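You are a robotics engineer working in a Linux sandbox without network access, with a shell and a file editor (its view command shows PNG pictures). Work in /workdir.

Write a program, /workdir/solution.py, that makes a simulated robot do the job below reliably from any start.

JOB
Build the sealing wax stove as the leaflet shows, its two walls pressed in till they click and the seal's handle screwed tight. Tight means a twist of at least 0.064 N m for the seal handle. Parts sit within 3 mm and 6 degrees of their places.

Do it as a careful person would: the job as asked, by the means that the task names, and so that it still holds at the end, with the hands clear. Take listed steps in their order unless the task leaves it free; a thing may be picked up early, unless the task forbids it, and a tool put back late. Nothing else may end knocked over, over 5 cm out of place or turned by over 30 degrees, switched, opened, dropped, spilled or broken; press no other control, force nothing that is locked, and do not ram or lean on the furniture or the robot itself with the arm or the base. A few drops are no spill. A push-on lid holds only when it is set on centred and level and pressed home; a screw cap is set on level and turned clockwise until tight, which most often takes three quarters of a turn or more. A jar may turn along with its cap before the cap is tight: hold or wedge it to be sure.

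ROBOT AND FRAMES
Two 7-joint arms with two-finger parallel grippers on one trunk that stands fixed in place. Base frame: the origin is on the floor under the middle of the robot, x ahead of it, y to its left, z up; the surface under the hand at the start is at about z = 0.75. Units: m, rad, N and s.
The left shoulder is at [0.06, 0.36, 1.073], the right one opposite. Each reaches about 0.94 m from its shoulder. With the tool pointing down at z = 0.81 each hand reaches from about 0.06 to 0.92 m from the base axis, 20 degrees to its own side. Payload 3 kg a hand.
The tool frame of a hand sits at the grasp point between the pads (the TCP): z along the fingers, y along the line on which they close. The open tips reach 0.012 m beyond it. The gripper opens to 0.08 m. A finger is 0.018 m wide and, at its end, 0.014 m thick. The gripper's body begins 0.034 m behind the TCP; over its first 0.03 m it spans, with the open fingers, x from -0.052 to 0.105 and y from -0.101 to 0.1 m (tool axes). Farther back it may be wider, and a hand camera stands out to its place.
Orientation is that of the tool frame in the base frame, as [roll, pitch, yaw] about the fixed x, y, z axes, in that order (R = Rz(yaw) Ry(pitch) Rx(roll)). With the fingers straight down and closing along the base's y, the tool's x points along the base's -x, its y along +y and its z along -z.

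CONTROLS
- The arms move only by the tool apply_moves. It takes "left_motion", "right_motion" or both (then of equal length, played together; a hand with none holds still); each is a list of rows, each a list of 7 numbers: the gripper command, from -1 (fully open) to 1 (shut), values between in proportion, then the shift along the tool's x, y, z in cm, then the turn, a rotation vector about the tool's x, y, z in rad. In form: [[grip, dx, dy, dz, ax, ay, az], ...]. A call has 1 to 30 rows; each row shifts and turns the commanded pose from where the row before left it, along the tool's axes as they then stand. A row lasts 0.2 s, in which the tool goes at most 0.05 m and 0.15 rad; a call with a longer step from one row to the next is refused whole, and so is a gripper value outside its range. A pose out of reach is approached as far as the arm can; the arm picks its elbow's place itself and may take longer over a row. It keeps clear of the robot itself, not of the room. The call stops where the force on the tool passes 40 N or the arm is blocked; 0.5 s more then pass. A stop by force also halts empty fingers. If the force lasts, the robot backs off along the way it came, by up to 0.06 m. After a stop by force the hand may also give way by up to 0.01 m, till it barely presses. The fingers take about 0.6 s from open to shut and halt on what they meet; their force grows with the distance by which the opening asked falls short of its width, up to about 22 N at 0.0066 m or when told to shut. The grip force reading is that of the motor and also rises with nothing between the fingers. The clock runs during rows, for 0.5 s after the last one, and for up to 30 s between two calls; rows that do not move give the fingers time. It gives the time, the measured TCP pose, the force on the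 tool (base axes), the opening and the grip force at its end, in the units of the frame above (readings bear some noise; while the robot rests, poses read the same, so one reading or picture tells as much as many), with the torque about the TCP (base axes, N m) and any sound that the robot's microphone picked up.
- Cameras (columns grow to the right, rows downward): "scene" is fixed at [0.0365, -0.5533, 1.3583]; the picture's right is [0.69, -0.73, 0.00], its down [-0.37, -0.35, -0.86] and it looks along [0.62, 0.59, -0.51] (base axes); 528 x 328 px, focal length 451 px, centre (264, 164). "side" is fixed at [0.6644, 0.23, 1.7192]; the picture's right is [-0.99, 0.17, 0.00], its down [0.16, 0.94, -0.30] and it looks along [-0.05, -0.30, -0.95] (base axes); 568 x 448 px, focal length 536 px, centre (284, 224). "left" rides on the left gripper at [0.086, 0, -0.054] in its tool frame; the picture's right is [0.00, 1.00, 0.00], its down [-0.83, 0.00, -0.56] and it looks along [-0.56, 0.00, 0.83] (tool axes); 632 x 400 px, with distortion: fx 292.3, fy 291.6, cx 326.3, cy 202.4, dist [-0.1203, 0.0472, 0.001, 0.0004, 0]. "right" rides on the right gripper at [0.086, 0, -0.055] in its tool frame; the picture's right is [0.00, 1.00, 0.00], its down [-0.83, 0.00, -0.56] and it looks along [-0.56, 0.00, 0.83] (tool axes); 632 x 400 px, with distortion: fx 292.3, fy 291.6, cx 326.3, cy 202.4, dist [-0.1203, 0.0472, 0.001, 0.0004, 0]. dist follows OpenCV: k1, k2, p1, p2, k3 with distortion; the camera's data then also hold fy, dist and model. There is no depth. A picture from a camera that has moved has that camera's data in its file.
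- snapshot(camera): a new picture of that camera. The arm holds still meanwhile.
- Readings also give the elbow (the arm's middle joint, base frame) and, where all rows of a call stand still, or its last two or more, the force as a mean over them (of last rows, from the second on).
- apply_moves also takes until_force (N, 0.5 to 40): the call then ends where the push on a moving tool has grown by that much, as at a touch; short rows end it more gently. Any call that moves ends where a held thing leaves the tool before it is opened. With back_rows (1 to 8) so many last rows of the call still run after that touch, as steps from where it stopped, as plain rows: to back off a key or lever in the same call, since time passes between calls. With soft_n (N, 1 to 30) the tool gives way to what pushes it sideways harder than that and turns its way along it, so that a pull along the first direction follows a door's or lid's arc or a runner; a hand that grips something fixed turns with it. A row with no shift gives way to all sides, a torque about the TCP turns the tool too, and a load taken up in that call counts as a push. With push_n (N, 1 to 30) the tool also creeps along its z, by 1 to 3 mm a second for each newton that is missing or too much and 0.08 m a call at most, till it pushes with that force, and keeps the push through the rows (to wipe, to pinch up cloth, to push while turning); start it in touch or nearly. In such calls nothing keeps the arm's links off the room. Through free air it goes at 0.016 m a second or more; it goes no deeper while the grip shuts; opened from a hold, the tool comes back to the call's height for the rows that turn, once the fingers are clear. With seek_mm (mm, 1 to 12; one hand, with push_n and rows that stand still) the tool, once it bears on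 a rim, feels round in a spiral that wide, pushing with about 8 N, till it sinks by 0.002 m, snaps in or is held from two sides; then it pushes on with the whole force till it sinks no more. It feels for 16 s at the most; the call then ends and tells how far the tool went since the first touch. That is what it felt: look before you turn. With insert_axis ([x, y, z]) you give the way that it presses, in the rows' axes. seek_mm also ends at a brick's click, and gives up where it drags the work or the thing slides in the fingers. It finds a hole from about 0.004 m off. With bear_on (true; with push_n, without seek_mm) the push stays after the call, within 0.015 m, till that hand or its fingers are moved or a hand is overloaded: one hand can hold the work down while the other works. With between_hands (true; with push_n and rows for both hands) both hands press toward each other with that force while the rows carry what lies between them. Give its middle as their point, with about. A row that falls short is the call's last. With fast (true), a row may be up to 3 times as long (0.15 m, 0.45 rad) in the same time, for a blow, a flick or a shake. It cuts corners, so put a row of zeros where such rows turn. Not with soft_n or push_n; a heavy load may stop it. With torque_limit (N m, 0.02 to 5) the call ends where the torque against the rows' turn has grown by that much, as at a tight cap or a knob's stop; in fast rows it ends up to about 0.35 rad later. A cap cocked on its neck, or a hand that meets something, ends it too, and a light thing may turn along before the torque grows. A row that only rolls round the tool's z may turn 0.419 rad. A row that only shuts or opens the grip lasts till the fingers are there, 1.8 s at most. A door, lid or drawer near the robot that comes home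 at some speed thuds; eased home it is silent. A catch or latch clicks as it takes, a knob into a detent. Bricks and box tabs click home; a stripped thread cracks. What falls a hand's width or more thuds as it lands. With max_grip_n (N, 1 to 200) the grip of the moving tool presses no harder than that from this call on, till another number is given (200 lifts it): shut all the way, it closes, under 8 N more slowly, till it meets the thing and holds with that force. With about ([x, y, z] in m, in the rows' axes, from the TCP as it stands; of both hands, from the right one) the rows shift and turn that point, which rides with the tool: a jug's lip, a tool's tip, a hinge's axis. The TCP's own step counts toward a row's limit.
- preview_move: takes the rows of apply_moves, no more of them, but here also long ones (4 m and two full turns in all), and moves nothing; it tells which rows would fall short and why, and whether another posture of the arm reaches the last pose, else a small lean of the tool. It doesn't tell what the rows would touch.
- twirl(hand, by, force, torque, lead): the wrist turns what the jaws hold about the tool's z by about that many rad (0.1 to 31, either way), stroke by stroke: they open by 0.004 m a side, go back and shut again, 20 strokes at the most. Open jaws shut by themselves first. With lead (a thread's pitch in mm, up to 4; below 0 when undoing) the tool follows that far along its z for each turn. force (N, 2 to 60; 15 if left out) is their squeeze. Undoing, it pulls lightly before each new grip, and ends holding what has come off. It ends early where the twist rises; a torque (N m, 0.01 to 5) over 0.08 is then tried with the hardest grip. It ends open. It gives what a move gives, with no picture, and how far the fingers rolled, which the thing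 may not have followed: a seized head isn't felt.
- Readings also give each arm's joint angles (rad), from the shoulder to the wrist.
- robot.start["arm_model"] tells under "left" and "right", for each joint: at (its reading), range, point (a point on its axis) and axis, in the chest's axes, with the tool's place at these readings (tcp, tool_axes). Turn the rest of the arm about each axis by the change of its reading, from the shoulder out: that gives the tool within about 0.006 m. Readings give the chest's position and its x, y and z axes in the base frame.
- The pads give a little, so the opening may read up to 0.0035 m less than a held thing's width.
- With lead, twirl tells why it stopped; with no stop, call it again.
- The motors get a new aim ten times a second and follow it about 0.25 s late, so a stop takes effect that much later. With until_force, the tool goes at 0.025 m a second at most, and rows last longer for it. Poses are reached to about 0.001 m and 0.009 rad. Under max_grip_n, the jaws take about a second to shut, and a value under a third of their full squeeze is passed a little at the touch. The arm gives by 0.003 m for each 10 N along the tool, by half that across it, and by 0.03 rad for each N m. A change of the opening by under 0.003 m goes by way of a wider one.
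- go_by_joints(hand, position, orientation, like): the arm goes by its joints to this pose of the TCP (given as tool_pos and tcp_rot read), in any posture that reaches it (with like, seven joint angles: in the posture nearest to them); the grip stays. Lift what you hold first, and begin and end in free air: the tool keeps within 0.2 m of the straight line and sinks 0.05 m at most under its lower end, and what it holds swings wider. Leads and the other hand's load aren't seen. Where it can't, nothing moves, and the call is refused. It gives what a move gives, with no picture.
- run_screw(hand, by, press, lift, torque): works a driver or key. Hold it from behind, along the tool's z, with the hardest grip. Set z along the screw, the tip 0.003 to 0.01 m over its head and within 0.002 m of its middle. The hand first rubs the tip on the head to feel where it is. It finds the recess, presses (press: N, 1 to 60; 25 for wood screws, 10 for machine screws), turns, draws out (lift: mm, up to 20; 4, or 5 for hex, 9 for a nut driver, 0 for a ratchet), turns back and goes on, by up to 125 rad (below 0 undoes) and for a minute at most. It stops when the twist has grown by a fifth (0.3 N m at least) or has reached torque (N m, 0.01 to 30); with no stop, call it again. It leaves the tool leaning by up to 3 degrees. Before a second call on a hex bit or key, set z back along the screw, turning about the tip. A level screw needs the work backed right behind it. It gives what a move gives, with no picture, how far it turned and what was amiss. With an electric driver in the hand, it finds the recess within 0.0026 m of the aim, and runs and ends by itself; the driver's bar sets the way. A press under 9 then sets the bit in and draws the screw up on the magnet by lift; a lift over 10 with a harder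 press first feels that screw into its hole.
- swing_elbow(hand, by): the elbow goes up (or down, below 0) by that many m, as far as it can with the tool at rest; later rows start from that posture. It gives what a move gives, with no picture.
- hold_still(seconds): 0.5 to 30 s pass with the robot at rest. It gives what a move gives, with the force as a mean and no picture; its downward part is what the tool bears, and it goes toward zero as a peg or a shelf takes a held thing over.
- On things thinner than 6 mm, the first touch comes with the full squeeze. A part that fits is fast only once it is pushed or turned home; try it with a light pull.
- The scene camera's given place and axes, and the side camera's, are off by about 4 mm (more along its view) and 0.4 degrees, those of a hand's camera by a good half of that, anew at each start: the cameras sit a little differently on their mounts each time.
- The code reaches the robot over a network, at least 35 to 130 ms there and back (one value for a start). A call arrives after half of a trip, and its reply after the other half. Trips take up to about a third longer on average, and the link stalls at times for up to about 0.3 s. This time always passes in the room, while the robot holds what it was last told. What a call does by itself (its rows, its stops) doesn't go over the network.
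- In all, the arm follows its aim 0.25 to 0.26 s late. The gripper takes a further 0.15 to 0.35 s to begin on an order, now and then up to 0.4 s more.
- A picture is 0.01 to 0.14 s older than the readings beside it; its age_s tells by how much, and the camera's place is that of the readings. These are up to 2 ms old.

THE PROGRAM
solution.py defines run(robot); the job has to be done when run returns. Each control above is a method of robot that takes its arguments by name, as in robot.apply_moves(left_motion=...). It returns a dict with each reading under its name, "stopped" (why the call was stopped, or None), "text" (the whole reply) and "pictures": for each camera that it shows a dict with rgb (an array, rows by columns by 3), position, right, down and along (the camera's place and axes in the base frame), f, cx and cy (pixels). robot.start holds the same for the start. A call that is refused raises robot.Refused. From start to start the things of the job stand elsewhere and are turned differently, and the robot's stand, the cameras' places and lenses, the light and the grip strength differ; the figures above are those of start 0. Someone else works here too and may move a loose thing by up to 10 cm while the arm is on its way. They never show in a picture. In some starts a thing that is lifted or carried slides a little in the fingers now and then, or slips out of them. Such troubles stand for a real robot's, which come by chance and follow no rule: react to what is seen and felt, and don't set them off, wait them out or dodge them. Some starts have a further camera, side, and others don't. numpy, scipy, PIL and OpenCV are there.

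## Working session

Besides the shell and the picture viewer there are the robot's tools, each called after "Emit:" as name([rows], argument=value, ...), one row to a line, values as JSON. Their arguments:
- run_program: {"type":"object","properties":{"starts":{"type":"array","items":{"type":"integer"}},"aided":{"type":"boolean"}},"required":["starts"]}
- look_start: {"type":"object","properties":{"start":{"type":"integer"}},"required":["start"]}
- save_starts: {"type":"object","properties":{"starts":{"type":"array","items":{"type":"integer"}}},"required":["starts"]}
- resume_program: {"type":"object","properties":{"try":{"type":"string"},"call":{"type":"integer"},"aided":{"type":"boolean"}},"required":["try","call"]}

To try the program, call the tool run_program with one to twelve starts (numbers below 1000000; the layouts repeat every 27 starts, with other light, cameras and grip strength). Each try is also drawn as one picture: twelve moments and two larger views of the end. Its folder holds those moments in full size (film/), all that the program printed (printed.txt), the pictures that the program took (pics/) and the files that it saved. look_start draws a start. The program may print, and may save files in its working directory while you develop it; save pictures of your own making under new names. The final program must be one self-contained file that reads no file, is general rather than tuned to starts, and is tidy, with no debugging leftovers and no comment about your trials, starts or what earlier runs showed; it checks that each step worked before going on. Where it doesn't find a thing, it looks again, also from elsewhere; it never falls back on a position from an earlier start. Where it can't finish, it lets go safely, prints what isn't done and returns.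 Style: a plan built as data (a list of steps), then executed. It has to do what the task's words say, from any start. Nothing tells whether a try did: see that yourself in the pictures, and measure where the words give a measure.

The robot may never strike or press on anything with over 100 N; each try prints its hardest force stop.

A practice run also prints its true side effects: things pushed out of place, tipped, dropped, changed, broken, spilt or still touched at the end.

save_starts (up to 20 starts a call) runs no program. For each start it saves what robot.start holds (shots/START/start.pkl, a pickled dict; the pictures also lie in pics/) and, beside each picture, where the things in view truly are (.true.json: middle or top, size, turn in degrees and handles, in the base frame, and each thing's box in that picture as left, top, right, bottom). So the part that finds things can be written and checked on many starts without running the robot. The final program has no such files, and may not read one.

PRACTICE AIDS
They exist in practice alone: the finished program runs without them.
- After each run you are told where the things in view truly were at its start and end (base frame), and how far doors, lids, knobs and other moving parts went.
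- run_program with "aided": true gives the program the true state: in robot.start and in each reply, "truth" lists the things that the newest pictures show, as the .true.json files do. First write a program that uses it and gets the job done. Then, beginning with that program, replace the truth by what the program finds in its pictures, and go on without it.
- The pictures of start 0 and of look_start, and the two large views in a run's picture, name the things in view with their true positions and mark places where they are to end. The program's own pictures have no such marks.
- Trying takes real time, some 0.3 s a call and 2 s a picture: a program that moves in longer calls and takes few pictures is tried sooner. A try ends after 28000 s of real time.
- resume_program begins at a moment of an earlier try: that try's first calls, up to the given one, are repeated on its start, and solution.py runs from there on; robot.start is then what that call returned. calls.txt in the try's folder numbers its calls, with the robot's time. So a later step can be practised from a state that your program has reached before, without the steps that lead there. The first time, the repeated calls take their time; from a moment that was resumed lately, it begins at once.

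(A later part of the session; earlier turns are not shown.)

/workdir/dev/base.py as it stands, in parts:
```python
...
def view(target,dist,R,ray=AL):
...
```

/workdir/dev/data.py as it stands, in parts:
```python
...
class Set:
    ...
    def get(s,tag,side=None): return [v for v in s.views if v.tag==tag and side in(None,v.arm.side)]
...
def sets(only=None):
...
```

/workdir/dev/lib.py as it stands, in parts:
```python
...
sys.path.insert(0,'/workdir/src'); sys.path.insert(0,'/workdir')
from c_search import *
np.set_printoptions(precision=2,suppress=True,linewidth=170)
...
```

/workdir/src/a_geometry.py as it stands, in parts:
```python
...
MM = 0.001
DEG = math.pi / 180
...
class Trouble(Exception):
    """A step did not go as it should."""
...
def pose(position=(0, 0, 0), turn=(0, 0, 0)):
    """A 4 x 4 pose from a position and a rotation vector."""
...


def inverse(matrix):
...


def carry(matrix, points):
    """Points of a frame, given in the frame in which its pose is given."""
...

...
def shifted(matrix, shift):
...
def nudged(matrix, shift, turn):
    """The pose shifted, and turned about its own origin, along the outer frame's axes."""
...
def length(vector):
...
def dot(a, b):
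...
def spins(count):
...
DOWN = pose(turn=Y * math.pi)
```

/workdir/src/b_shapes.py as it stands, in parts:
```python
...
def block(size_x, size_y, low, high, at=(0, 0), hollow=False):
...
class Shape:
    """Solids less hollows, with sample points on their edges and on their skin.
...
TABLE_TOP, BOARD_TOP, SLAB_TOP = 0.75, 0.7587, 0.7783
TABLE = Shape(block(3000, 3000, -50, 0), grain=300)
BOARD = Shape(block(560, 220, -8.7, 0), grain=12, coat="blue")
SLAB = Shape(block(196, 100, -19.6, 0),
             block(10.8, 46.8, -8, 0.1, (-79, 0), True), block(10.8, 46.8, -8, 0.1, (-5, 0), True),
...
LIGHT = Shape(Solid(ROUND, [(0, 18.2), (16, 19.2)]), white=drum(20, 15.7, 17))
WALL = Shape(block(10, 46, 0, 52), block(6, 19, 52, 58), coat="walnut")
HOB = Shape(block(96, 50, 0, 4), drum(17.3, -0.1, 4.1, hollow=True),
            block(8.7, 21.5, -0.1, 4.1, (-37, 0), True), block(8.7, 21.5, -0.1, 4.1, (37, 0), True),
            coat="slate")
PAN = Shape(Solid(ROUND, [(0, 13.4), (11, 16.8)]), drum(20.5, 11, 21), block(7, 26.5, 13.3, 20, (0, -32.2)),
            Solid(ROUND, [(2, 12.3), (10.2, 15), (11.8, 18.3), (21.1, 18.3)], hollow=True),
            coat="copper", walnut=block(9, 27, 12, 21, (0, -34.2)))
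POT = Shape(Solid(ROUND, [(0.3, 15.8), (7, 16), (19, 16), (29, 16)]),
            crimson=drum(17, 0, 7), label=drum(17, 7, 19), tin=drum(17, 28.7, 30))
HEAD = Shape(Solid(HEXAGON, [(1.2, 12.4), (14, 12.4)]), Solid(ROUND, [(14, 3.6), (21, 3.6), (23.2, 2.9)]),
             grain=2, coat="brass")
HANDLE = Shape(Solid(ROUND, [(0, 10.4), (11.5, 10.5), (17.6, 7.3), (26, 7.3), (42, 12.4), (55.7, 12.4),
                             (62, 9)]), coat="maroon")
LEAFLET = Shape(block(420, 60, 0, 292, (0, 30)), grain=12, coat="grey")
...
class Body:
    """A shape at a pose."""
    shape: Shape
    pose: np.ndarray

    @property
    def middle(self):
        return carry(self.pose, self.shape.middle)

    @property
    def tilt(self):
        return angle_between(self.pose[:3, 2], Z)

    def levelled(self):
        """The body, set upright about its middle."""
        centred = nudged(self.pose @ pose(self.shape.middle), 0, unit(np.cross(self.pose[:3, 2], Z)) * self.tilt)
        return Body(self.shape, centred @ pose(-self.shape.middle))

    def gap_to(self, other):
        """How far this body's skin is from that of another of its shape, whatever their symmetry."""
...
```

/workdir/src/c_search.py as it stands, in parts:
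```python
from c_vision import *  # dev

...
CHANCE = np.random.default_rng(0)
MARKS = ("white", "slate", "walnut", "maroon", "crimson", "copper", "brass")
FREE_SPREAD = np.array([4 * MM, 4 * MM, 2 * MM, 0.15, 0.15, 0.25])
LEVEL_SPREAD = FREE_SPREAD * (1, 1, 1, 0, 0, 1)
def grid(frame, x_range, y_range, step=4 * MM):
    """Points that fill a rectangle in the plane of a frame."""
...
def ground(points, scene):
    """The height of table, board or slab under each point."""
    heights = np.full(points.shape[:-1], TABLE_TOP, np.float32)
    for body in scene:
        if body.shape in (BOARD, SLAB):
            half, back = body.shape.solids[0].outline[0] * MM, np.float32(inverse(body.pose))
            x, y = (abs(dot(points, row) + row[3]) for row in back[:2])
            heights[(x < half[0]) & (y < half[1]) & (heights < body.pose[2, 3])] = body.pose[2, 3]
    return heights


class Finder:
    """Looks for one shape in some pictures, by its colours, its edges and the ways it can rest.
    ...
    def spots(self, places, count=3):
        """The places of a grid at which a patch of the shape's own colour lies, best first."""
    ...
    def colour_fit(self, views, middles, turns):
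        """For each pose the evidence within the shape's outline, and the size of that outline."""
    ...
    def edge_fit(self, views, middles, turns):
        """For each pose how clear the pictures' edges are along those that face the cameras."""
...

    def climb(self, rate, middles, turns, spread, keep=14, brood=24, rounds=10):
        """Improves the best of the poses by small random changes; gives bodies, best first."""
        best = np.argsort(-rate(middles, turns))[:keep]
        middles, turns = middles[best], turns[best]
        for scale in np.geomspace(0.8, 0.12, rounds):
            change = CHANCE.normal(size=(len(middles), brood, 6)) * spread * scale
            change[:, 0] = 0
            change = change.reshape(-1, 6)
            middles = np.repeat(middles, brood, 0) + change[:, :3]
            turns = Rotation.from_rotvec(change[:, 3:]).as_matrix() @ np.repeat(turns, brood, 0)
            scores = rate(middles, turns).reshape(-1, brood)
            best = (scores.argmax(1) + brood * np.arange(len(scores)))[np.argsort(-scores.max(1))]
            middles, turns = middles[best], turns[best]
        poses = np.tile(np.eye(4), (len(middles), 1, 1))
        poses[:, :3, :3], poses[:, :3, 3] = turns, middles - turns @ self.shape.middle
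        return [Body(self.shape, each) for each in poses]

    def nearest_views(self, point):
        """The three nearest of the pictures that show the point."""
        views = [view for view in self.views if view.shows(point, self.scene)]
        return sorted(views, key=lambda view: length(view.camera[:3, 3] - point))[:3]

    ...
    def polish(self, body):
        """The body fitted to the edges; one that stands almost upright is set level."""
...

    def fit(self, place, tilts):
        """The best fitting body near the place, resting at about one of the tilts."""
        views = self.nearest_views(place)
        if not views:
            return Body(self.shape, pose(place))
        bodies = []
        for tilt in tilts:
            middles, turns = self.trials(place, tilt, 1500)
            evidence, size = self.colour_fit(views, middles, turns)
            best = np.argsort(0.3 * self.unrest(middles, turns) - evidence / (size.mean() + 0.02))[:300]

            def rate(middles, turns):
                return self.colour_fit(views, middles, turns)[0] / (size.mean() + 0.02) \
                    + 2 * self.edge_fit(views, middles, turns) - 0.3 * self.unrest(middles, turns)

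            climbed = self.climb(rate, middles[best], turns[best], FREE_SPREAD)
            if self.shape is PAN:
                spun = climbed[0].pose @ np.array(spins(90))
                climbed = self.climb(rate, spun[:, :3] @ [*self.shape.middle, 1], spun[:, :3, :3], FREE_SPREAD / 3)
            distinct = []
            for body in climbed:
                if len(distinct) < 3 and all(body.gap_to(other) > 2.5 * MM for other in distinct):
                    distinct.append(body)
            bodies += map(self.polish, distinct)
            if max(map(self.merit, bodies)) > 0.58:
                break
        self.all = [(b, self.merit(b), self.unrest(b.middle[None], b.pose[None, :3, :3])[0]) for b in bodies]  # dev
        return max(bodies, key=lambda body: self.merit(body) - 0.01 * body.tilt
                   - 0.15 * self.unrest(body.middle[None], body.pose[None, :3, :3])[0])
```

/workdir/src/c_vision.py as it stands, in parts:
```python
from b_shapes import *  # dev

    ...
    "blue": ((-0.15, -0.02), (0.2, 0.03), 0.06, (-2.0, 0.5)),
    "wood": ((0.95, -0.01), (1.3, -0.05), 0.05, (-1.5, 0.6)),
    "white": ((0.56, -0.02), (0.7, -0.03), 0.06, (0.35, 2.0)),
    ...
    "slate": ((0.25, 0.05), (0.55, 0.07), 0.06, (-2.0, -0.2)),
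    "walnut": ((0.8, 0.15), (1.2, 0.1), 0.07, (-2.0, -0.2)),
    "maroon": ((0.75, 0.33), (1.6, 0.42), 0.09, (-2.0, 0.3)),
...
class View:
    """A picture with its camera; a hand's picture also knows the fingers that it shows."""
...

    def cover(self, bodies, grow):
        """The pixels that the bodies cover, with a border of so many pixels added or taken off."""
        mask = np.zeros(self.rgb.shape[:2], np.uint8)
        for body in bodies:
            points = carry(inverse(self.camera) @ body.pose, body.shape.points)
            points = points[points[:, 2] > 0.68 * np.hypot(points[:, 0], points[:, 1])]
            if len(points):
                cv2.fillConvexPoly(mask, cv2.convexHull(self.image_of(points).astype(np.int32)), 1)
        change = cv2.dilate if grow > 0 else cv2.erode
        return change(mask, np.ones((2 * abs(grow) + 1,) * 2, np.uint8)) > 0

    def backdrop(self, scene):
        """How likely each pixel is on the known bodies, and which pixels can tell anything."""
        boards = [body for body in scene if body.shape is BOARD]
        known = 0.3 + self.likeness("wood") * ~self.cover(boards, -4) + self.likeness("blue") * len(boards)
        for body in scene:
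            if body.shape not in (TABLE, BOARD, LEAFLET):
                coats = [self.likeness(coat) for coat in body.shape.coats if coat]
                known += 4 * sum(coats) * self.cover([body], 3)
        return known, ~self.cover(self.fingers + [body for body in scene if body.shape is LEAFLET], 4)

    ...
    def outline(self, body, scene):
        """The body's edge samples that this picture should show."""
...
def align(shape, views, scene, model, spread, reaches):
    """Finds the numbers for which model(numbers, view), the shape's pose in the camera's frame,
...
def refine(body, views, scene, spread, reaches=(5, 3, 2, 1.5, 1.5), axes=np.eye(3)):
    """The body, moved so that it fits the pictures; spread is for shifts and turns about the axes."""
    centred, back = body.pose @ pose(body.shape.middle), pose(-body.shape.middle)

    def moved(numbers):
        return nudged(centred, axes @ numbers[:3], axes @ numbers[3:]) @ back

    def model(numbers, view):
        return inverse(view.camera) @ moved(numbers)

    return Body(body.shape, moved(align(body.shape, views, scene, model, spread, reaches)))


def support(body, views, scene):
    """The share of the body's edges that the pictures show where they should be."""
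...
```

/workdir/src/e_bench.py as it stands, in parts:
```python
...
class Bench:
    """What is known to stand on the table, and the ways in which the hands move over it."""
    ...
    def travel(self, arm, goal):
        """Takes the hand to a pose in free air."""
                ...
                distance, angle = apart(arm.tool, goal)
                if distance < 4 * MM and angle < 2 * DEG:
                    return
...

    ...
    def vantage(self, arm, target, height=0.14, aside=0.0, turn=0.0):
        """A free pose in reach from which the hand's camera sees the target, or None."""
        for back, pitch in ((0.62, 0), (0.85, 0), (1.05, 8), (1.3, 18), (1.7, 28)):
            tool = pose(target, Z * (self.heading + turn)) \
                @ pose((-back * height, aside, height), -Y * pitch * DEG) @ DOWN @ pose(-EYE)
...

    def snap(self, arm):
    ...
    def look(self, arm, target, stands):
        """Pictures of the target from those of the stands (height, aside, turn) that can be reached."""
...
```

View /tmp/a.png

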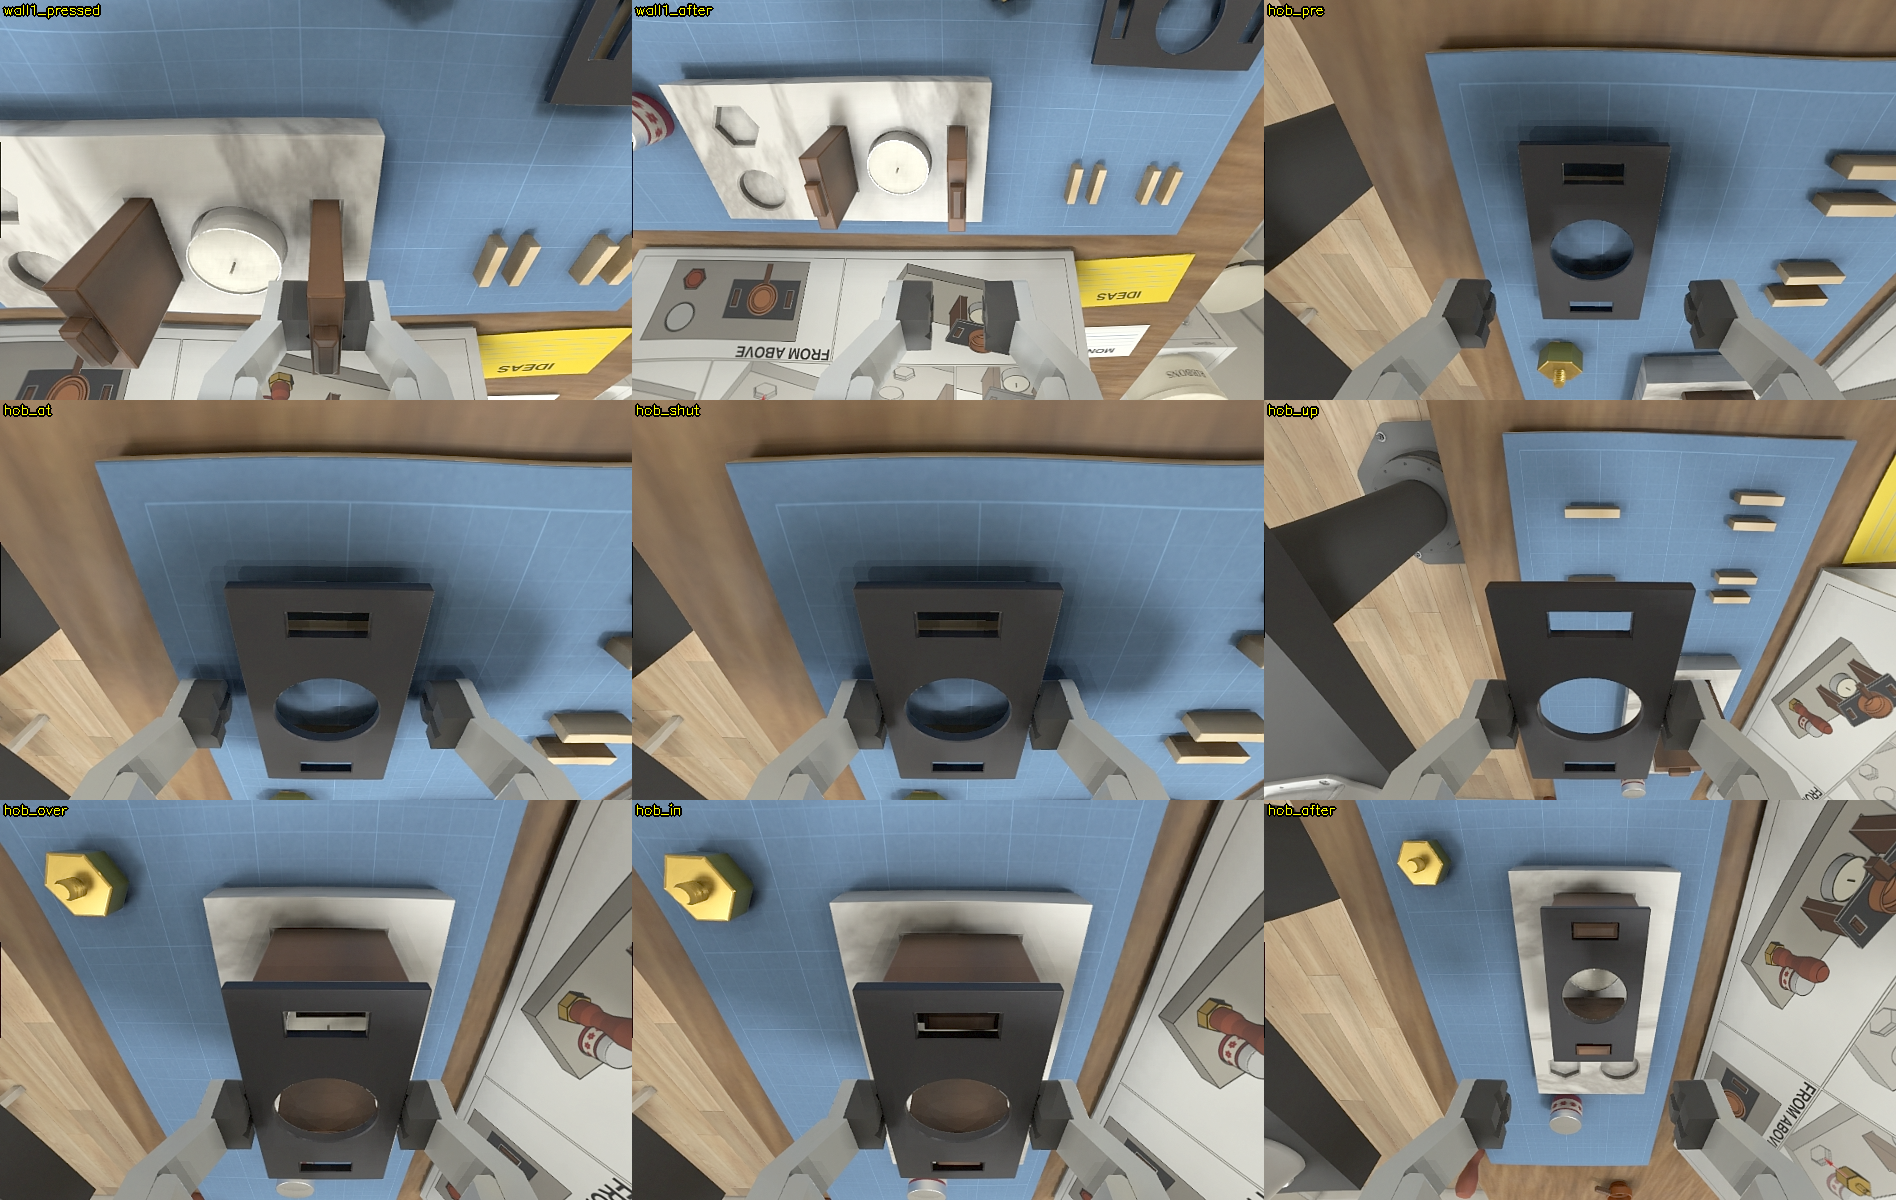

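```bash
cd /workdir && python3 - <<'E'
s=open('src/b_shapes.py').read()
s=s.replace('''SLAB = Shape(''','''RESTS = Shape(block(70, 30, 0, 8, (-205, -55)), grain=4, coat="wood")
RAILS = Shape(block(82, 30, 0, 10, (-204, 56)), grain=4, coat="wood")
SLAB = Shape(''')
s=s.replace('''POT = Shape(''','''PAN_GRIP = Shape(block(7, 24, 13.3, 20, (0, -33.5)), grain=1.5, coat="walnut")
POT = Shape(''')
open('src/b_shapes.py','w').write(s)
s=open('src/c_vision.py').read()
s=s.replace('"wood": ((0.95, -0.01), (1.3, -0.05), 0.05,','"wood": ((0.98, -0.03), (1.35, -0.05), 0.045,')
s=s.replace('"walnut": ((0.8, 0.15), (1.2, 0.1), 0.07, (-2.0, -0.2))','"walnut": ((0.75, 0.11), (1.12, 0.125), 0.045, (-2.0, -0.1))')
s=s.replace("~self.cover(boards, -4)","~self.cover(boards, -4, 0)")
s=s.replace('''    def cover(self, bodies, grow):
        """The pixels that the bodies cover, with a border of so many pixels added or taken off."""''','''    def cover(self, bodies, grow, flatten=1):
        """The pixels that the bodies cover, with a border of so many pixels added or taken off."""''')
s=s.replace("carry(inverse(self.camera) @ body.pose, body.shape.points)","carry(inverse(self.camera) @ body.pose, body.shape.points * (1, 1, flatten))")
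open('src/c_vision.py','w').write(s)

s=open('src/c_search.py').read()
s=s.replace('''        if body.shape in (BOARD, SLAB):
            half, back = body.shape.solids[0].outline[0] * MM, np.float32(inverse(body.pose))
            x, y = (abs(dot(points, row) + row[3]) for row in back[:2])
            heights[(x < half[0]) & (y < half[1]) & (heights < body.pose[2, 3])] = body.pose[2, 3]
''','''        if body.shape in (BOARD, RESTS, SLAB):
            half = body.shape.solids[0].corners[-1, 0] - body.shape.middle
            back, top = np.float32(inverse(body.centred)), body.middle[2] + half[2]
            x, y = (abs(dot(points, row) + row[3]) for row in back[:2])
            heights[(x < half[0]) & (y < half[1]) & (heights < top)] = top
''').replace("of table, board or slab under","of table, board, rests or slab under")
a=s.index("    def climb"); b=s.index("    def nearest_views")
s=s[:a]+'''    def climb(self, rate, middles, turns, spread, axes=np.eye(3), keep=14, brood=24):
        """Improves the best of the poses by small random shifts and turns about the axes.
        Gives the few best bodies that differ from each other."""
        best = np.argsort(-rate(middles, turns))[:keep]
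        middles, turns = middles[best], turns[best]
        for scale in np.geomspace(0.8, 0.12, 10):
            change = CHANCE.normal(size=(len(middles), brood, 6)) * spread * scale
            change[:, 0] = 0
            shift, turn = (change.reshape(-1, 2, 3) @ axes.T).transpose(1, 0, 2)
            middles = np.repeat(middles, brood, 0) + shift
            turns = Rotation.from_rotvec(turn).as_matrix() @ np.repeat(turns, brood, 0)
            scores = rate(middles, turns).reshape(-1, brood)
            best = (scores.argmax(1) + brood * np.arange(len(scores)))[np.argsort(-scores.max(1))]
            middles, turns = middles[best], turns[best]
        bodies = []
        for middle, turn in zip(middles, turns):
            body = Body(self.shape, pose(middle - turn @ self.shape.middle))
            body.pose[:3, :3] = turn
            if len(bodies) < 3 and all(body.gap_to(other) > 2.5 * MM for other in bodies):
                bodies.append(body)
        return bodies

    def sweep(self, body, scatter, spread, axes=np.eye(3), colours=1.0, edges=2.0):
        """The few best bodies among those scattered round this one, whether they rest or not."""
        shift, turn = ((CHANCE.normal(size=(1500, 6)) * scatter).reshape(-1, 2, 3) @ axes.T).transpose(1, 0, 2)
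        middles, turns = body.middle + shift, Rotation.from_rotvec(turn).as_matrix() @ body.pose[:3, :3]
        size = self.colour_fit(self.views, middles[:50], turns[:50])[1].mean() + 0.02

        def rate(middles, turns):
            score = colours * self.colour_fit(self.views, middles, turns)[0] / size if colours else 0
            return score + (edges * self.edge_fit(self.views, middles, turns) if edges else 0)

        return self.climb(rate, middles, turns, spread, axes)

'''+s[b:]
a=s.index("    def fit(")
s=s[:a]+'''    def spin(self, pan, views):
        """The pan, spun about its axis till its grip lies where the pictures show it."""
        grip, poses = Finder(PAN_GRIP, views, self.scene), pan.pose @ np.array(spins(120))
        trials = poses[:, :3] @ [*PAN_GRIP.middle, 1], poses[:, :3, :3]
        evidence, size = grip.colour_fit(views, *trials)
        return Body(PAN, poses[np.argmax(evidence / (size + 0.02) + grip.edge_fit(views, *trials))])

    def fit(self, place, tilts):
        """The best fitting body near the place, resting at about one of the tilts, and its merit."""
        views, found = self.nearest_views(place), []
        for tilt in tilts if views else ():
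            middles, turns = self.trials(place, tilt, 1500)
            evidence, sizes = self.colour_fit(views, middles, turns)
            size = sizes.mean() + 0.02
            best = np.argsort(0.3 * self.unrest(middles, turns) - evidence / size)[:300]

            def rate(middles, turns):
                return self.colour_fit(views, middles, turns)[0] / size \\
                    + 2 * self.edge_fit(views, middles, turns) - 0.3 * self.unrest(middles, turns)

            for body in self.climb(rate, middles[best], turns[best], FREE_SPREAD):
                body = self.polish(self.spin(body, views) if self.shape is PAN else body)
                unrest = self.unrest(body.middle[None], body.pose[None, :3, :3])[0]
                found.append((body, self.merit(body) - 0.1 * unrest - 0.01 * body.tilt))
            if max(merit for _, merit in found) > SURE:
                break
        return max(found, key=lambda each: each[1], default=(None, 0.0))
'''
s=s.replace("FREE_SPREAD = ","SURE, LIKELY = 0.53, 0.36\nFREE_SPREAD = ",1)
open('src/c_search.py','w').write(s)

s=open('src/b_shapes.py').read()
s=s.replace('''    @property
    def tilt(self):''','''    @property
    def centred(self):
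        return self.pose @ pose(self.shape.middle)

    @property
    def tilt(self):''')
s=s.replace("nudged(self.pose @ pose(self.shape.middle), 0,","nudged(self.centred, 0,")
open('src/b_shapes.py','w').write(s)
s=open('src/c_vision.py').read()
s=s.replace("centred, back = body.pose @ pose(body.shape.middle), pose","centred, back = body.centred, pose")
open('src/c_vision.py','w').write(s)

s=open('src/e_bench.py').read()
s=s.replace("from c_vision import","from c_search import").replace("distance < 4 * MM and angle < 2 * DEG","distance < 8 * MM and angle < 3 * DEG")
s=s.replace('''        for back, pitch in ((0.62, 0), (0.85, 0), (1.05, 8), (1.3, 18), (1.7, 28)):
            tool = pose(target, Z * (self.heading + turn)) \\''','''        offsets = (0.62, 0), (0.85, 0), (1.05, 8), (1.3, 18), (1.7, 28)
        for share, (back, pitch) in itertools.product((1, 0.5, 0), offsets):
            tool = pose(target, Z * (self.heading + share * turn)) \\''')
open('src/e_bench.py','w').write(s)
E
cat > src/b_task.py <<'E'
from b_shapes import *  # dev


# ---------------------------------------------------------------------------- the job

@dataclass(frozen=True)
class Kind:
    """What the hands need to know of a part.

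    tilts: the tilts at which it can rest, in degrees
    grips: each way to close on it, as its bearing in degrees, its width in mm and a handicap
    band: the heights, in mm, between which it can be gripped
    symmetry: in how many ways round it fits its seat
    slack: the tilt, in degrees, from which it settles by itself when let go
    """
    shape: Shape
    tilts: tuple
    grips: tuple
    band: tuple
    symmetry: int
    slack: float


def all_round(width):
    return tuple((bearing, width, 0) for bearing in range(0, 360, 15))


KINDS = {
    "tea light": Kind(LIGHT, (0, 90), all_round(38.2), (4, 16), 24, 20),
    "hob": Kind(HOB, (0,), ((0, 50, 0), (180, 50, 0)), (0, 4), 2, 10),
    "pan": Kind(PAN, (0, 180, 90), all_round(41), (11, 21), 1, 15),
    "pot": Kind(POT, (0, 90, 180), all_round(32), (1, 29), 24, 20),
    "seal head": Kind(HEAD, (0, 135, 90), tuple((bearing, 28.6, 2) if bearing % 60 else (bearing, 24.8, 0)
                                                for bearing in range(0, 360, 30)), (1.2, 14), 6, 25),
    "seal handle": Kind(HANDLE, (0, 87, 180), all_round(24.8), (42, 56), 24, 0),
    **dict.fromkeys(("first wall", "second wall"),
                    Kind(WALL, (0, 90), ((90, 10, 0), (270, 10, 0), (0, 46, 1), (180, 46, 1)), (32, 50), 2, 0)),
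}


@dataclass(frozen=True)
class Step:
    """A part, the body that takes it, its place on that body and how deep it sits there (mm),
    and how it is made fast: not at all, by a "click" or by a "screw"."""
    part: str
    host: str
    place: tuple
    depth: float
    fastening: str = ""


PLAN = [
    Step("tea light", "slab", (-42, 0, -5.5), 5.5),
    Step("first wall", "slab", (-5, 0, -8), 8, "click"),
    Step("second wall", "slab", (-79, 0, -8), 8, "click"),
    Step("hob", "slab", (-42, 0, 44), 6),
    Step("pan", "hob", (0, 0, -7), 11),
    Step("pot", "slab", (62, 24, -6), 6),
    Step("seal head", "slab", (62, -24, -6), 6),
    Step("seal handle", "seal head", (0, 0, 14), 9, "screw"),
]
E
sed -i 's/from b_shapes import/from b_task import/' src/c_vision.py
cat > src/f_lookout.py <<'E'
from e_bench import *  # dev


# ---------------------------------------------------------------------------- finding things

SEARCH_ORDER = ("hob", "first wall", "second wall", "seal handle", "seal head", "pan", "pot", "tea light")
SURVEYS = (
    {"left": ((-0.2, -0.02), (-0.06, -0.02)), "right": ((0.36, -0.02), (0.2, -0.02), (0.05, -0.02))},
    {"left": ((-0.27, 0.05), (-0.1, -0.09)), "right": ((0.44, 0.05), (0.28, -0.09), (0.12, 0.05))},
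    {"left": ((-0.27, -0.09), (-0.1, 0.05)), "right": ((0.44, -0.09), (0.28, 0.05), (0.12, -0.09))},
)
CLOSE_STANDS = ((0.14, 0.07, 0), (0.14, -0.07, 0))
OTHER_STANDS = ((0.17, 0, 50 * DEG), (0.17, 0, -50 * DEG))
FLAT = np.array([1, 1, 0, 0, 0, 0])
YAW = np.array([0, 0, 0, 0, 0, 1])


class Lookout:
    """Finds the things of the job and keeps the bench's knowledge of them up to date."""

    def __init__(self, bench):
        self.bench, self.bodies = bench, bench.bodies
        self.seated = []
        self.surveys = itertools.cycle(SURVEYS)

    def survey(self):
        """Pictures of the whole work place, each time from other places."""
        targets, views = next(self.surveys), []
        for arm in self.bench.arms:
            for x, y in targets[arm.side]:
                views += self.bench.look(arm, carry(self.bodies["board"].pose, np.array([x, y, 0])), [(0.25, 0, 0)])
        return views

    def find_board(self, views):
        middle = Body(BOARD, pose((0.6, 0, BOARD_TOP), -Z * math.pi / 2))
        finder = Finder(BOARD, views, self.bench.scene())
        board = finder.sweep(middle, 0.1 * FLAT + 0.5 * YAW, 0.03 * FLAT + 0.1 * YAW, edges=0)[0]
        evidence, size = finder.colour_fit(views, board.middle[None], board.pose[None, :3, :3])
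        if evidence[0] < 0.3 * size[0]:
            return False
        self.set_board(board.pose if board.pose[0, 1] > 0 else board.pose @ spins(2)[1])
        return True

    def set_board(self, place):
        self.bodies.update(board=Body(BOARD, place), rests=Body(RESTS, place), rails=Body(RAILS, place))
        self.bench.heading = math.atan2(place[1, 1], place[0, 1])

    def find_leaflet(self, views):
        """The leaflet leans back behind the board."""
        board = self.bodies["board"].pose
        behind = Body(LEAFLET, board @ pose((0, 0.14, TABLE_TOP - BOARD_TOP), -X * 25 * DEG))
        finder = Finder(LEAFLET, views, self.bench.scene("leaflet"))
        self.bodies["leaflet"] = finder.sweep(behind, (0.08, 0.012, 0, 0, 0, 0.04), (0.02, 0.005, 0, 0, 0, 0.02),
                                              board[:3, :3], edges=0)[0]

    def move_slab(self, slab):
        """Takes note of the slab's place; the parts in it go along."""
        for name in self.seated:
            self.bodies[name] = Body(KINDS[name].shape, slab.pose @ inverse(self.bodies["slab"].pose) @ self.bodies[name].pose)
        self.bodies["slab"] = slab

    def find_slab(self, views):
        scene = self.bench.scene("slab", *self.seated)
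        middle = Body(SLAB, shifted(self.bodies["board"].pose, Z * (SLAB_TOP - BOARD_TOP)))
        finder = Finder(SLAB, views, scene)
        slab = finder.sweep(middle, (0.1, 0.05, 0, 0, 0, 3), 0.02 * FLAT + 0.2 * YAW, middle.pose[:3, :3], edges=0)[0]
        views = finder.nearest_views(slab.middle)
        if not views:
            return False
        slabs = [refine(Body(SLAB, slab.pose @ way), views, scene, 0.01 * FLAT + 0.05 * YAW, (8, 5, 3, 2, 1.5))
                 for way in spins(2)]
        shares = [support(slab, views, scene) for slab in slabs]
        log("slab support", np.round(shares, 2))  # dev
        if max(shares) > 0.3:
            self.move_slab(slabs[np.argmax(shares)])
        return max(shares) > 0.3

    def calibrate(self, arm):
        """Finds how the hand's camera sits on its mount, by seeing the slab from several sides."""
        slab, turn = self.bodies["slab"].pose, arm.outward * 55 * DEG
        views = self.bench.look(arm, slab[:3, 3], [(0.17, 0, -turn), (0.13, 0, 0), (0.19, 0, turn)])

        def model(numbers, view):
            return inverse(view.given @ pose(numbers[3:6], numbers[6:])) @ slab @ pose((*numbers[:2], 0), Z * numbers[2])

        if len(views) > 1:
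            numbers = align(SLAB, views, self.bench.scene("slab"), model,
                            [0.01, 0.01, 0.05, 0.003, 0.003, 0.004, 0.006, 0.006, 0.006], (10, 8, 6, 4, 3, 2, 1.5, 1.5))
            arm.mount = pose(numbers[3:6], numbers[6:])
            self.move_slab(Body(SLAB, slab @ pose((*numbers[:2], 0), Z * numbers[2])))
            log("mount", arm.side, (numbers * 1000).round(1), [round(support(self.bodies["slab"], [v], self.bench.scene("slab")), 2) for v in views])  # dev
        return views, all(support(self.bodies["slab"], [view], self.bench.scene("slab")) > 0.3 for view in views)

    def find_part(self, name, views):
        """Looks for the part all over the work place, in these pictures."""
        kind = KINDS[name]
        finder = Finder(kind.shape, views, self.bench.scene(name))
        best, best_merit = None, LIKELY
        for place in finder.spots(grid(shifted(self.bodies["board"].pose, Z * 12 * MM), (-0.35, 0.52), (-0.18, 0.16))):
            body, merit = finder.fit(place, kind.tilts)
            log("  spot", name, place.round(3), round(merit, 2), body and describe(body))  # dev
            if merit > best_merit:
                best, best_merit = body, merit
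            if merit > SURE - 0.05:
                break
        if best:
            self.bodies[name] = best
        return best is not None

    def take_stock(self):
        """Finds board, slab, leaflet and parts, and calibrates the hands' cameras."""
        arms = {arm.side: arm for arm in self.bench.arms}
        views = [View(picture, arms.get(camera)) for camera, picture in self.bench.robot.start["pictures"].items()]
        if not self.find_board(views):
            for arm in self.bench.arms:
                self.bench.travel(arm, pose((0.45, arm.outward * 0.22, TABLE_TOP + 0.35)) @ DOWN)
                views.append(self.bench.snap(arm))
            if not self.find_board(views):
                raise Trouble("the project board is not to be seen")
        for _ in SURVEYS:
            views = self.survey()
            self.find_leaflet(views)
            if self.find_slab(views):
                more, calibrated = zip(*map(self.calibrate, self.bench.arms[::-1]))
                if all(calibrated):
                    break
        else:
            raise Trouble("the slab is not to be seen")
        views += sum(more, [])
        self.set_board(refine(self.bodies["board"], views, self.bench.scene("board"), 0.01 * FLAT + 0.02 * YAW).pose)
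        self.find_leaflet(views)
        for name in SEARCH_ORDER:
            self.find_part(name, views)
E
cat >> src/a_geometry.py <<'E'


def log(*words): print(*words)  # dev
def describe(b): return '(%.1f %.1f %.1f) T%.1f y%.1f' % (*(b.pose[:3, 3] * 1000), b.tilt / DEG, math.atan2(b.pose[1, 0], b.pose[0, 0]) / DEG)  # dev
E
cd dev && sed -i 's/from c_search import/from f_lookout import/' lib.py && cat > t12.py <<'E'
from data import *
import f_lookout
only=[int(a) for a in sys.argv[1:]] or None
lines=[]; f_lookout.log=lambda *a:lines.append(' '.join(map(str,a)))
for S in sets(only):
    B=Bench.__new__(Bench); B.bodies={"table": Body(TABLE, pose(Z * TABLE_TOP))}; B.held=None; B.heading=0
    B.arms=[S.arms['left'],S.arms['right']]; B.arms[0].outward=1; B.arms[1].outward=-1
    B.robot=types.SimpleNamespace(start=S.d['start'])
    for a in B.arms: a.tool=S.start[a.side].tool
    K=Lookout(B); K.survey=lambda:S.get('survey'); B.look=lambda arm,*a:S.get('calib',arm.side)
    t0=time.time(); lines.clear()
    try: K.take_stock()
    except Trouble as e: print(S.n,'TROUBLE',e,lines); continue
    o=f'{S.n:2d} {lines[0][5:]}'; bad=False
    for n,k in [('board','board'),('slab','slab'),('leaflet','leaflet'),('hob','hob'),('first wall','wall'),('second wall','wall'),('seal handle','handle'),('seal head','head'),('pan','pan'),('pot','pot'),('tea light','light')]:
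        b=B.bodies.get(n)
        if b is None: o+=f' {k} NONE'; bad=True; continue
        t=min(S.truth[k],key=lambda t:length(b.middle-t['centre'])); d=length((b.middle-t['centre'])[:2])*1000
        if k=='leaflet': o+=' leaf %s'%(carry(inverse(pose(t['centre'],Z*t['yaw']*DEG)),b.pose[:3,3])[:2]*1000+[0,96.5]).round()
        else: o+=f" {k} {d:.0f}"+(f" T{b.tilt/DEG:.0f}/{t['tilt']}" if abs(b.tilt/DEG-t['tilt'])>6 else ''); bad|=d>5
        if k in('board','slab','leaflet'): o+=' y%.1f'%((math.atan2(b.pose[1,0],b.pose[0,0])/DEG-t['yaw']+180)%360-180)
    print(o,'%.0fs'%(time.time()-t0),flush=True)
    if bad: print('\n'.join(l for l in lines if 'spot' in l))
E
(timeout 570 python3 t12.py 0 1 3 8 9 10 > /tmp/o1 2>&1 & timeout 570 python3 t12.py 11 14 18 20 22 23 >/tmp/o2 2>&1; wait; cat /tmp/o1 /tmp/o2)
```

```text
 0 support [0.36 0.56] board 2 y-0.4 slab 1 y0.4 leaf [ 17. -25.] y-0.2 hob 1 wall 2 wall NONE handle 1 head 1 pan 1 pot 1 light 633 T57/0 88s
  spot hob [0.59 0.17 0.77] 0.47 (583.8 203.5 766.9) T0.0 y91.8
  spot hob [0.58 0.23 0.77] 0.47 (583.8 203.5 766.9) T0.0 y91.8
  spot hob [ 0.67 -0.25  0.77] -0.09 (669.7 -250.2 775.7) T38.6 y94.3
  spot first wall [0.71 0.26 0.77] 0.51 (693.7 237.5 757.9) T0.0 y92.7
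  spot second wall [0.71 0.19 0.77] 0.1 (662.1 180.2 780.3) T83.8 y94.0
  spot second wall [0.73 0.28 0.77] -0.01 (748.1 279.8 762.9) T36.2 y-10.4
  spot second wall [0.55 0.07 0.77] 0.01 (569.2 23.0 779.1) T84.3 y28.6
  spot seal handle [ 0.74 -0.35  0.77] 0.71 (737.1 -352.5 749.0) T0.0 y-149.4
  spot seal head [ 0.53 -0.2   0.77] 0.55 (534.1 -205.9 755.3) T27.3 y36.7
  spot pan [0.55 0.04 0.77] 0.64 (551.9 33.9 759.1) T0.0 y-169.9
  spot pot [ 0.67 -0.24  0.77] 0.73 (677.7 -255.3 758.7) T0.0 y-33.3
  spot tea light [ 0.62 -0.26  0.77] 0.38 (613.9 -253.4 757.9) T0.0 y-100.8
  spot tea light [0.79 0.35 0.77] 0.6 (794.6 360.5 764.3) T56.6 y70.5
 1 support [0.67 0.4 ] board 33 y-0.2 slab 1 y0.7 leaf [ 51. -11.] y6.4 hob NONE wall 2 wall 2 handle 1 head 1 pan 1 pot 1 light 1 160s
  spot hob [0.44 0.27 0.77] 0.3 (433.7 294.3 766.6) T0.0 y-87.6
  spot hob [0.42 0.26 0.77] 0.26 (433.6 294.3 766.7) T0.0 y92.4
  spot hob [0.43 0.33 0.77] 0.3 (433.7 294.3 766.6) T0.0 y-87.6
  spot first wall [0.56 0.35 0.77] 0.47 (543.1 329.1 758.7) T0.0 y93.1
  spot first wall [0.56 0.28 0.77] 0.41 (543.9 268.3 760.3) T0.0 y-87.1
  spot first wall [0.57 0.07 0.77] 0.13 (585.1 57.4 759.5) T16.7 y-170.2
  spot second wall [0.56 0.28 0.77] 0.42 (544.0 268.3 759.8) T0.0 y92.8
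  spot second wall [0.59 0.31 0.77] 0.25 (521.9 267.2 786.7) T93.7 y106.8
  spot second wall [0.57 0.07 0.77] 0.19 (583.7 52.3 758.6) T7.4 y-5.8
  spot seal handle [ 0.53 -0.12  0.77] 0.79 (525.4 -116.3 759.3) T0.0 y59.5
  spot seal head [0.66 0.32 0.77] 0.41 (655.5 304.3 767.3) T100.7 y-3.8
  spot seal head [ 0.44 -0.22  0.77] 0.5 (448.2 -227.3 749.1) T0.0 y-163.2
  spot pan [0.59 0.05 0.77] 0.4 (590.5 53.3 759.3) T0.0 y-120.6
  spot pan [0.6  0.25 0.77] 0.25 (604.7 246.3 762.8) T20.4 y12.6
  spot pan [ 0.45 -0.2   0.77] 0.21 (500.7 -165.0 762.8) T17.5 y4.7
  spot pot [ 0.49 -0.15  0.77] 0.72 (498.2 -166.1 759.0) T0.0 y-1.4
  spot tea light [ 0.37 -0.05  0.77] 0.71 (379.1 -49.4 755.4) T17.1 y59.3
 3 support [0.48 0.31] board 0 y0.0 slab 1 y-0.2 leaf [-13.   6.] y-4.8 hob 0 wall 8 wall 1 handle 1 head 1 pan 1 pot 1 light 1 73s
  spot hob [0.49 0.14 0.77] 0.54 (463.5 159.0 767.0) T0.0 y-44.9
  spot first wall [0.57 0.24 0.77] 0.48 (559.2 223.2 759.6) T0.0 y-66.1
  spot second wall [0.52 0.28 0.77] 0.42 (520.2 259.4 757.9) T0.0 y-44.8
  spot second wall [ 0.76 -0.24  0.77] -0.0 (737.4 -241.0 751.5) T8.3 y-135.0
  spot second wall [ 0.59 -0.07  0.77] -0.0 (604.2 -71.3 751.2) T9.2 y-134.0
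  spot seal handle [ 0.83 -0.26  0.77] 0.73 (825.4 -262.4 750.4) T0.0 y105.6
  spot seal head [0.59 0.33 0.77] 0.44 (597.1 348.7 769.3) T139.7 y-0.1
  spot seal head [ 0.85 -0.06  0.77] 0.54 (848.2 -62.2 758.9) T0.0 y153.1
  spot pan [ 0.74 -0.21  0.77] 0.59 (740.9 -207.8 755.8) T24.2 y37.0
  spot pot [ 0.61 -0.06  0.77] 0.75 (608.6 -77.0 755.9) T20.8 y65.7
  spot tea light [0.52 0.09 0.77] 0.71 (525.8 81.5 758.5) T0.0 y65.8
 8 support [0.37 0.51] board 1 y-0.0 slab 1 y0.3 leaf [ -9. -25.] y0.1 hob 2 wall 1 wall NONE handle 1 head 6 T44/135 pan 1 pot 1 light 506 T70/0 60s
  spot hob [0.5  0.12 0.77] 0.46 (492.5 146.7 767.8) T0.0 y-88.9
  spot hob [0.48 0.18 0.77] 0.46 (492.5 146.7 767.8) T0.0 y-88.9
  spot hob [ 0.38 -0.12  0.77] -0.02 (353.3 -128.6 751.9) T0.0 y0.1
  spot first wall [0.62 0.2  0.77] 0.54 (602.3 179.3 758.5) T0.0 y-88.6
  spot second wall [0.63 0.14 0.77] 0.25 (606.4 127.4 759.6) T10.1 y92.6
  spot second wall [ 0.52 -0.23  0.77] 0.06 (520.8 -239.7 760.1) T6.4 y176.9
  spot second wall [ 0.52 -0.28  0.77] 0.14 (514.0 -221.3 780.9) T89.8 y-173.8
  spot seal handle [ 0.54 -0.31  0.77] 0.67 (543.2 -313.7 759.0) T0.0 y110.4
  spot seal head [ 0.41 -0.22  0.77] 0.51 (407.5 -219.6 757.4) T43.8 y-132.2
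  spot pan [ 0.53 -0.24  0.77] 0.62 (527.2 -237.2 759.4) T0.0 y-9.0
  spot pot [ 0.42 -0.27  0.77] 0.56 (423.7 -269.3 766.9) T92.6 y-91.3
  spot tea light [0.7  0.3  0.77] 0.51 (709.0 305.0 768.4) T70.1 y34.1
 9 support [0.57 0.37] board 1 y-0.0 slab 1 y-0.4 leaf [11. -5.] y-0.3 hob 1 wall 2 wall 2 handle 0 head 1 pan 1 pot 0 light 0 42s
10 support [0.4 0.6] board 23 y-2.1 slab 1 y-0.1 leaf [-91. -27.] y-0.1 hob 0 wall 7 wall NONE handle 1 head 0 pan 0 pot 13 light 1 71s
  spot hob [0.49 0.07 0.77] 0.39 (491.1 94.8 766.8) T0.0 y-88.6
  spot hob [0.5  0.12 0.77] 0.39 (491.1 94.8 766.9) T0.0 y-88.7
  spot first wall [0.62 0.15 0.77] 0.41 (602.8 133.0 758.8) T0.0 y-102.1
  spot first wall [0.61 0.08 0.77] 0.37 (602.6 68.5 758.9) T0.0 y91.8
  spot first wall [ 0.53 -0.26  0.77] 0.06 (492.8 -286.4 764.8) T79.1 y-69.1
  spot second wall [0.61 0.08 0.77] 0.3 (602.6 68.5 758.9) T0.0 y91.8
  spot second wall [ 0.53 -0.26  0.77] 0.12 (484.6 -265.9 777.5) T99.9 y-74.2
  spot second wall [ 0.49 -0.26  0.77] 0.12 (499.7 -261.9 759.0) T14.3 y139.2
  spot seal handle [ 0.6  -0.34  0.77] 0.71 (595.1 -332.4 760.0) T0.0 y141.0
  spot seal head [0.61 0.03 0.77] 0.6 (612.6 25.7 759.0) T0.0 y110.1
  spot pan [ 0.5  -0.27  0.77] 0.62 (499.5 -265.6 759.4) T0.0 y107.9
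  spot pot [ 0.51 -0.4   0.77] 0.5 (510.8 -393.0 777.6) T92.0 y172.9
  spot tea light [ 0.44 -0.28  0.77] 0.7 (436.8 -286.2 756.7) T21.6 y153.2
11 support [0.59 0.42] board 21 y0.2 slab 1 y-0.2 leaf [-18. -14.] y-4.2 hob 1 wall 1 wall NONE handle 1 head 1 pan 1 pot 1 light 1 136s
  spot hob [0.59 0.22 0.77] 0.48 (597.9 250.9 767.0) T0.0 y89.4
  spot hob [0.59 0.28 0.77] 0.48 (597.9 250.9 767.0) T0.0 y89.4
  spot first wall [0.73 0.3  0.77] 0.45 (708.2 280.3 758.4) T0.0 y90.2
  spot first wall [0.7  0.23 0.77] 0.51 (707.7 220.1 759.3) T0.0 y90.0
  spot second wall [0.73 0.31 0.77] 0.28 (693.7 323.8 770.9) T84.0 y-90.6
  spot second wall [ 0.59 -0.18  0.77] 0.0 (614.4 -189.4 759.0) T0.0 y3.5
  spot second wall [ 0.73 -0.25  0.77] 0.14 (744.0 -237.8 758.9) T16.5 y-76.5
  spot seal handle [ 0.74 -0.22  0.77] 0.48 (726.0 -190.1 759.7) T0.0 y179.8
  spot seal handle [ 0.75 -0.24  0.77] 0.25 (747.7 -246.3 753.4) T28.0 y128.0
  spot seal handle [ 0.77 -0.25  0.77] 0.18 (790.7 -245.1 758.7) T84.7 y102.2
  spot seal head [ 0.52 -0.18  0.77] 0.53 (528.7 -181.1 755.2) T23.7 y-38.2
  spot pan [ 0.63 -0.19  0.77] 0.5 (618.7 -190.6 759.7) T0.0 y-117.1
  spot pot [ 0.73 -0.23  0.77] 0.58 (746.8 -245.4 756.2) T20.3 y19.4
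  spot tea light [ 0.55 -0.1   0.77] 0.68 (548.2 -100.9 758.7) T0.0 y55.4
14 support [0.4  0.58] board 22 y0.3 slab 1 y0.2 leaf [-14. -11.] y-3.7 hob 1 wall 1 wall 4 T6/0 handle 1 head 1 pan 1 pot 1 light 0 87s
  spot hob [0.57 0.27 0.77] 0.42 (583.0 301.5 767.7) T0.0 y-87.7
  spot hob [0.58 0.33 0.77] 0.42 (583.0 301.5 767.7) T0.0 y-87.7
  spot first wall [0.71 0.35 0.77] 0.51 (691.3 336.1 759.6) T0.0 y-86.7
  spot second wall [0.71 0.31 0.77] 0.38 (696.2 283.6 758.6) T6.4 y86.5
  spot second wall [ 0.53 -0.08  0.77] -0.0 (535.3 -59.8 751.3) T9.1 y170.4
  spot second wall [ 0.65 -0.19  0.77] -0.0 (666.3 -174.3 759.6) T7.9 y-87.5
  spot seal handle [ 0.67 -0.16  0.77] 0.79 (660.2 -163.8 759.4) T0.0 y150.5
  spot seal head [0.57 0.23 0.77] 0.55 (573.2 221.3 759.8) T0.0 y-16.3
  spot pan [ 0.53 -0.04  0.77] 0.63 (536.7 -49.3 756.8) T27.8 y-2.6
  spot pot [ 0.74 -0.02  0.77] 0.41 (749.4 -31.7 760.0) T0.0 y72.2
  spot pot [ 0.66 -0.16  0.77] 0.0 None
  spot tea light [ 0.63 -0.08  0.77] 0.75 (624.9 -82.2 758.8) T0.0 y-96.2
18 support [0.27 0.42] board 25 y-0.3 slab 1 y-0.4 leaf [ 44. -20.] y0.5 hob 1 wall 0 wall NONE handle 1 head 2 pan 0 pot 0 light 0 80s
  spot hob [0.62 0.11 0.77] 0.4 (630.3 144.2 767.5) T0.0 y90.6
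  spot hob [0.63 0.17 0.77] 0.4 (630.3 144.2 767.5) T0.0 y90.6
  spot first wall [0.76 0.19 0.77] 0.57 (739.7 175.7 759.5) T0.0 y-89.0
  spot second wall [0.76 0.14 0.77] 0.34 (741.2 117.6 759.1) T0.0 y89.4
  spot second wall [ 0.58 -0.11  0.77] 0.08 (571.0 -118.8 751.1) T27.6 y13.5
  spot seal handle [ 0.66 -0.19  0.77] 0.61 (660.8 -188.4 760.0) T0.0 y-129.8
  spot seal head [ 0.73 -0.43  0.77] 0.59 (733.7 -435.4 749.1) T0.0 y62.6
  spot pan [ 0.57 -0.09  0.77] 0.53 (575.7 -99.5 758.1) T36.0 y68.8
  spot pot [ 0.73 -0.34  0.77] 0.7 (731.2 -354.3 765.6) T88.9 y-1.6
  spot tea light [ 0.6  -0.02  0.77] 0.71 (603.8 -22.0 758.9) T0.0 y16.0
20 support [0.32 0.47] board 1 y-0.1 slab 0 y-0.3 leaf [ -9. -21.] y0.5 hob 1 wall 1 wall 10 T6/0 handle 1 head 2 pan 1 pot 1 light 1 62s
  spot hob [0.59 0.1  0.77] 0.4 (601.3 132.9 767.3) T0.0 y88.6
  spot hob [0.6  0.16 0.77] 0.4 (601.3 132.9 767.3) T0.0 y-91.4
  spot first wall [0.73 0.17 0.77] 0.55 (712.1 161.1 758.7) T0.0 y89.4
  spot second wall [0.72 0.12 0.77] 0.41 (716.0 111.6 758.4) T6.1 y-113.5
  spot second wall [ 0.51 -0.33  0.77] 0.12 (501.7 -348.4 751.3) T12.5 y-100.5
  spot seal handle [ 0.78 -0.34  0.77] 0.69 (747.7 -293.8 760.3) T0.0 y82.1
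  spot seal head [0.81 0.17 0.77] 0.36 (807.7 168.7 764.8) T96.1 y-5.9
  spot seal head [ 0.63 -0.23  0.77] 0.43 (626.5 -220.1 760.5) T0.0 y-93.5
  spot pan [ 0.53 -0.21  0.77] 0.55 (534.1 -211.5 757.5) T29.0 y78.1
  spot pot [ 0.74 -0.29  0.77] 0.0 None
  spot pot [ 0.52 -0.33  0.77] 0.68 (508.1 -348.1 751.0) T0.0 y124.1
  spot tea light [ 0.53 -0.1   0.77] 0.7 (536.1 -99.4 757.9) T23.3 y60.7
22 support [0.29 0.48] board 20 y0.0 slab 1 y-0.4 leaf [ 7. -2.] y-1.3 hob 1 wall 3 wall NONE handle 1 head 2 pan 1 pot 1 light 1 57s
  spot hob [0.65 0.16 0.77] 0.5 (640.6 185.6 767.4) T0.0 y90.1
  spot first wall [0.77 0.17 0.77] 0.35 (752.4 161.2 758.1) T0.0 y76.9
  spot first wall [0.77 0.23 0.77] 0.58 (752.4 217.1 757.7) T0.0 y90.6
  spot second wall [0.77 0.17 0.77] 0.17 (775.2 156.3 781.2) T90.2 y72.3
  spot second wall [ 0.81 -0.13  0.77] -0.01 (840.4 -109.2 757.7) T37.9 y-4.1
  spot seal handle [ 0.73 -0.17  0.77] 0.81 (730.0 -173.6 758.6) T0.0 y-11.9
  spot seal head [0.85 0.23 0.77] 0.45 (848.4 214.7 756.4) T41.4 y85.9
  spot seal head [0.85 0.2  0.77] 0.44 (847.3 205.9 757.6) T41.2 y-157.2
  spot seal head [ 0.78 -0.35  0.77] 0.56 (800.5 -349.6 749.9) T0.0 y136.4
  spot pan [ 0.74 -0.23  0.77] 0.64 (736.4 -233.2 759.5) T0.0 y-22.2
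  spot pot [ 0.61 -0.04  0.77] 0.77 (600.5 -42.3 759.6) T0.0 y126.6
  spot tea light [ 0.57 -0.11  0.77] 0.84 (575.7 -106.9 755.3) T20.9 y-51.8
23 support [0.22 0.31] board 1 y-0.2 slab 1 y-0.3 leaf [35.  4.] y3.4 hob 1 wall 0 wall 9 handle 1 head 1 pan 1 pot 1 light 0 61s
  spot hob [0.58 0.25 0.77] 0.47 (594.4 285.4 767.0) T0.0 y88.8
  spot hob [0.59 0.32 0.77] 0.47 (594.4 285.4 767.0) T0.0 y88.8
  spot hob [0.5  0.1  0.77] -0.03 (506.1 116.3 772.0) T57.1 y77.4
  spot first wall [0.72 0.33 0.77] 0.55 (704.9 313.2 758.9) T0.0 y89.1
  spot second wall [0.72 0.28 0.77] 0.46 (707.1 261.6 757.5) T0.0 y70.0
  spot seal handle [ 0.67 -0.24  0.77] 0.67 (682.3 -204.6 759.7) T86.6 y-1.1
  spot seal head [0.56 0.05 0.77] 0.57 (564.9 46.7 760.1) T0.0 y-16.0
  spot pan [ 0.63 -0.21  0.77] 0.53 (627.7 -208.1 755.9) T22.9 y-14.1
  spot pot [ 0.56 -0.04  0.77] 0.71 (560.7 -52.9 760.3) T0.0 y-129.3
  spot tea light [ 0.63 -0.1   0.77] 0.73 (625.0 -94.6 758.9) T0.0 y-9.9
```

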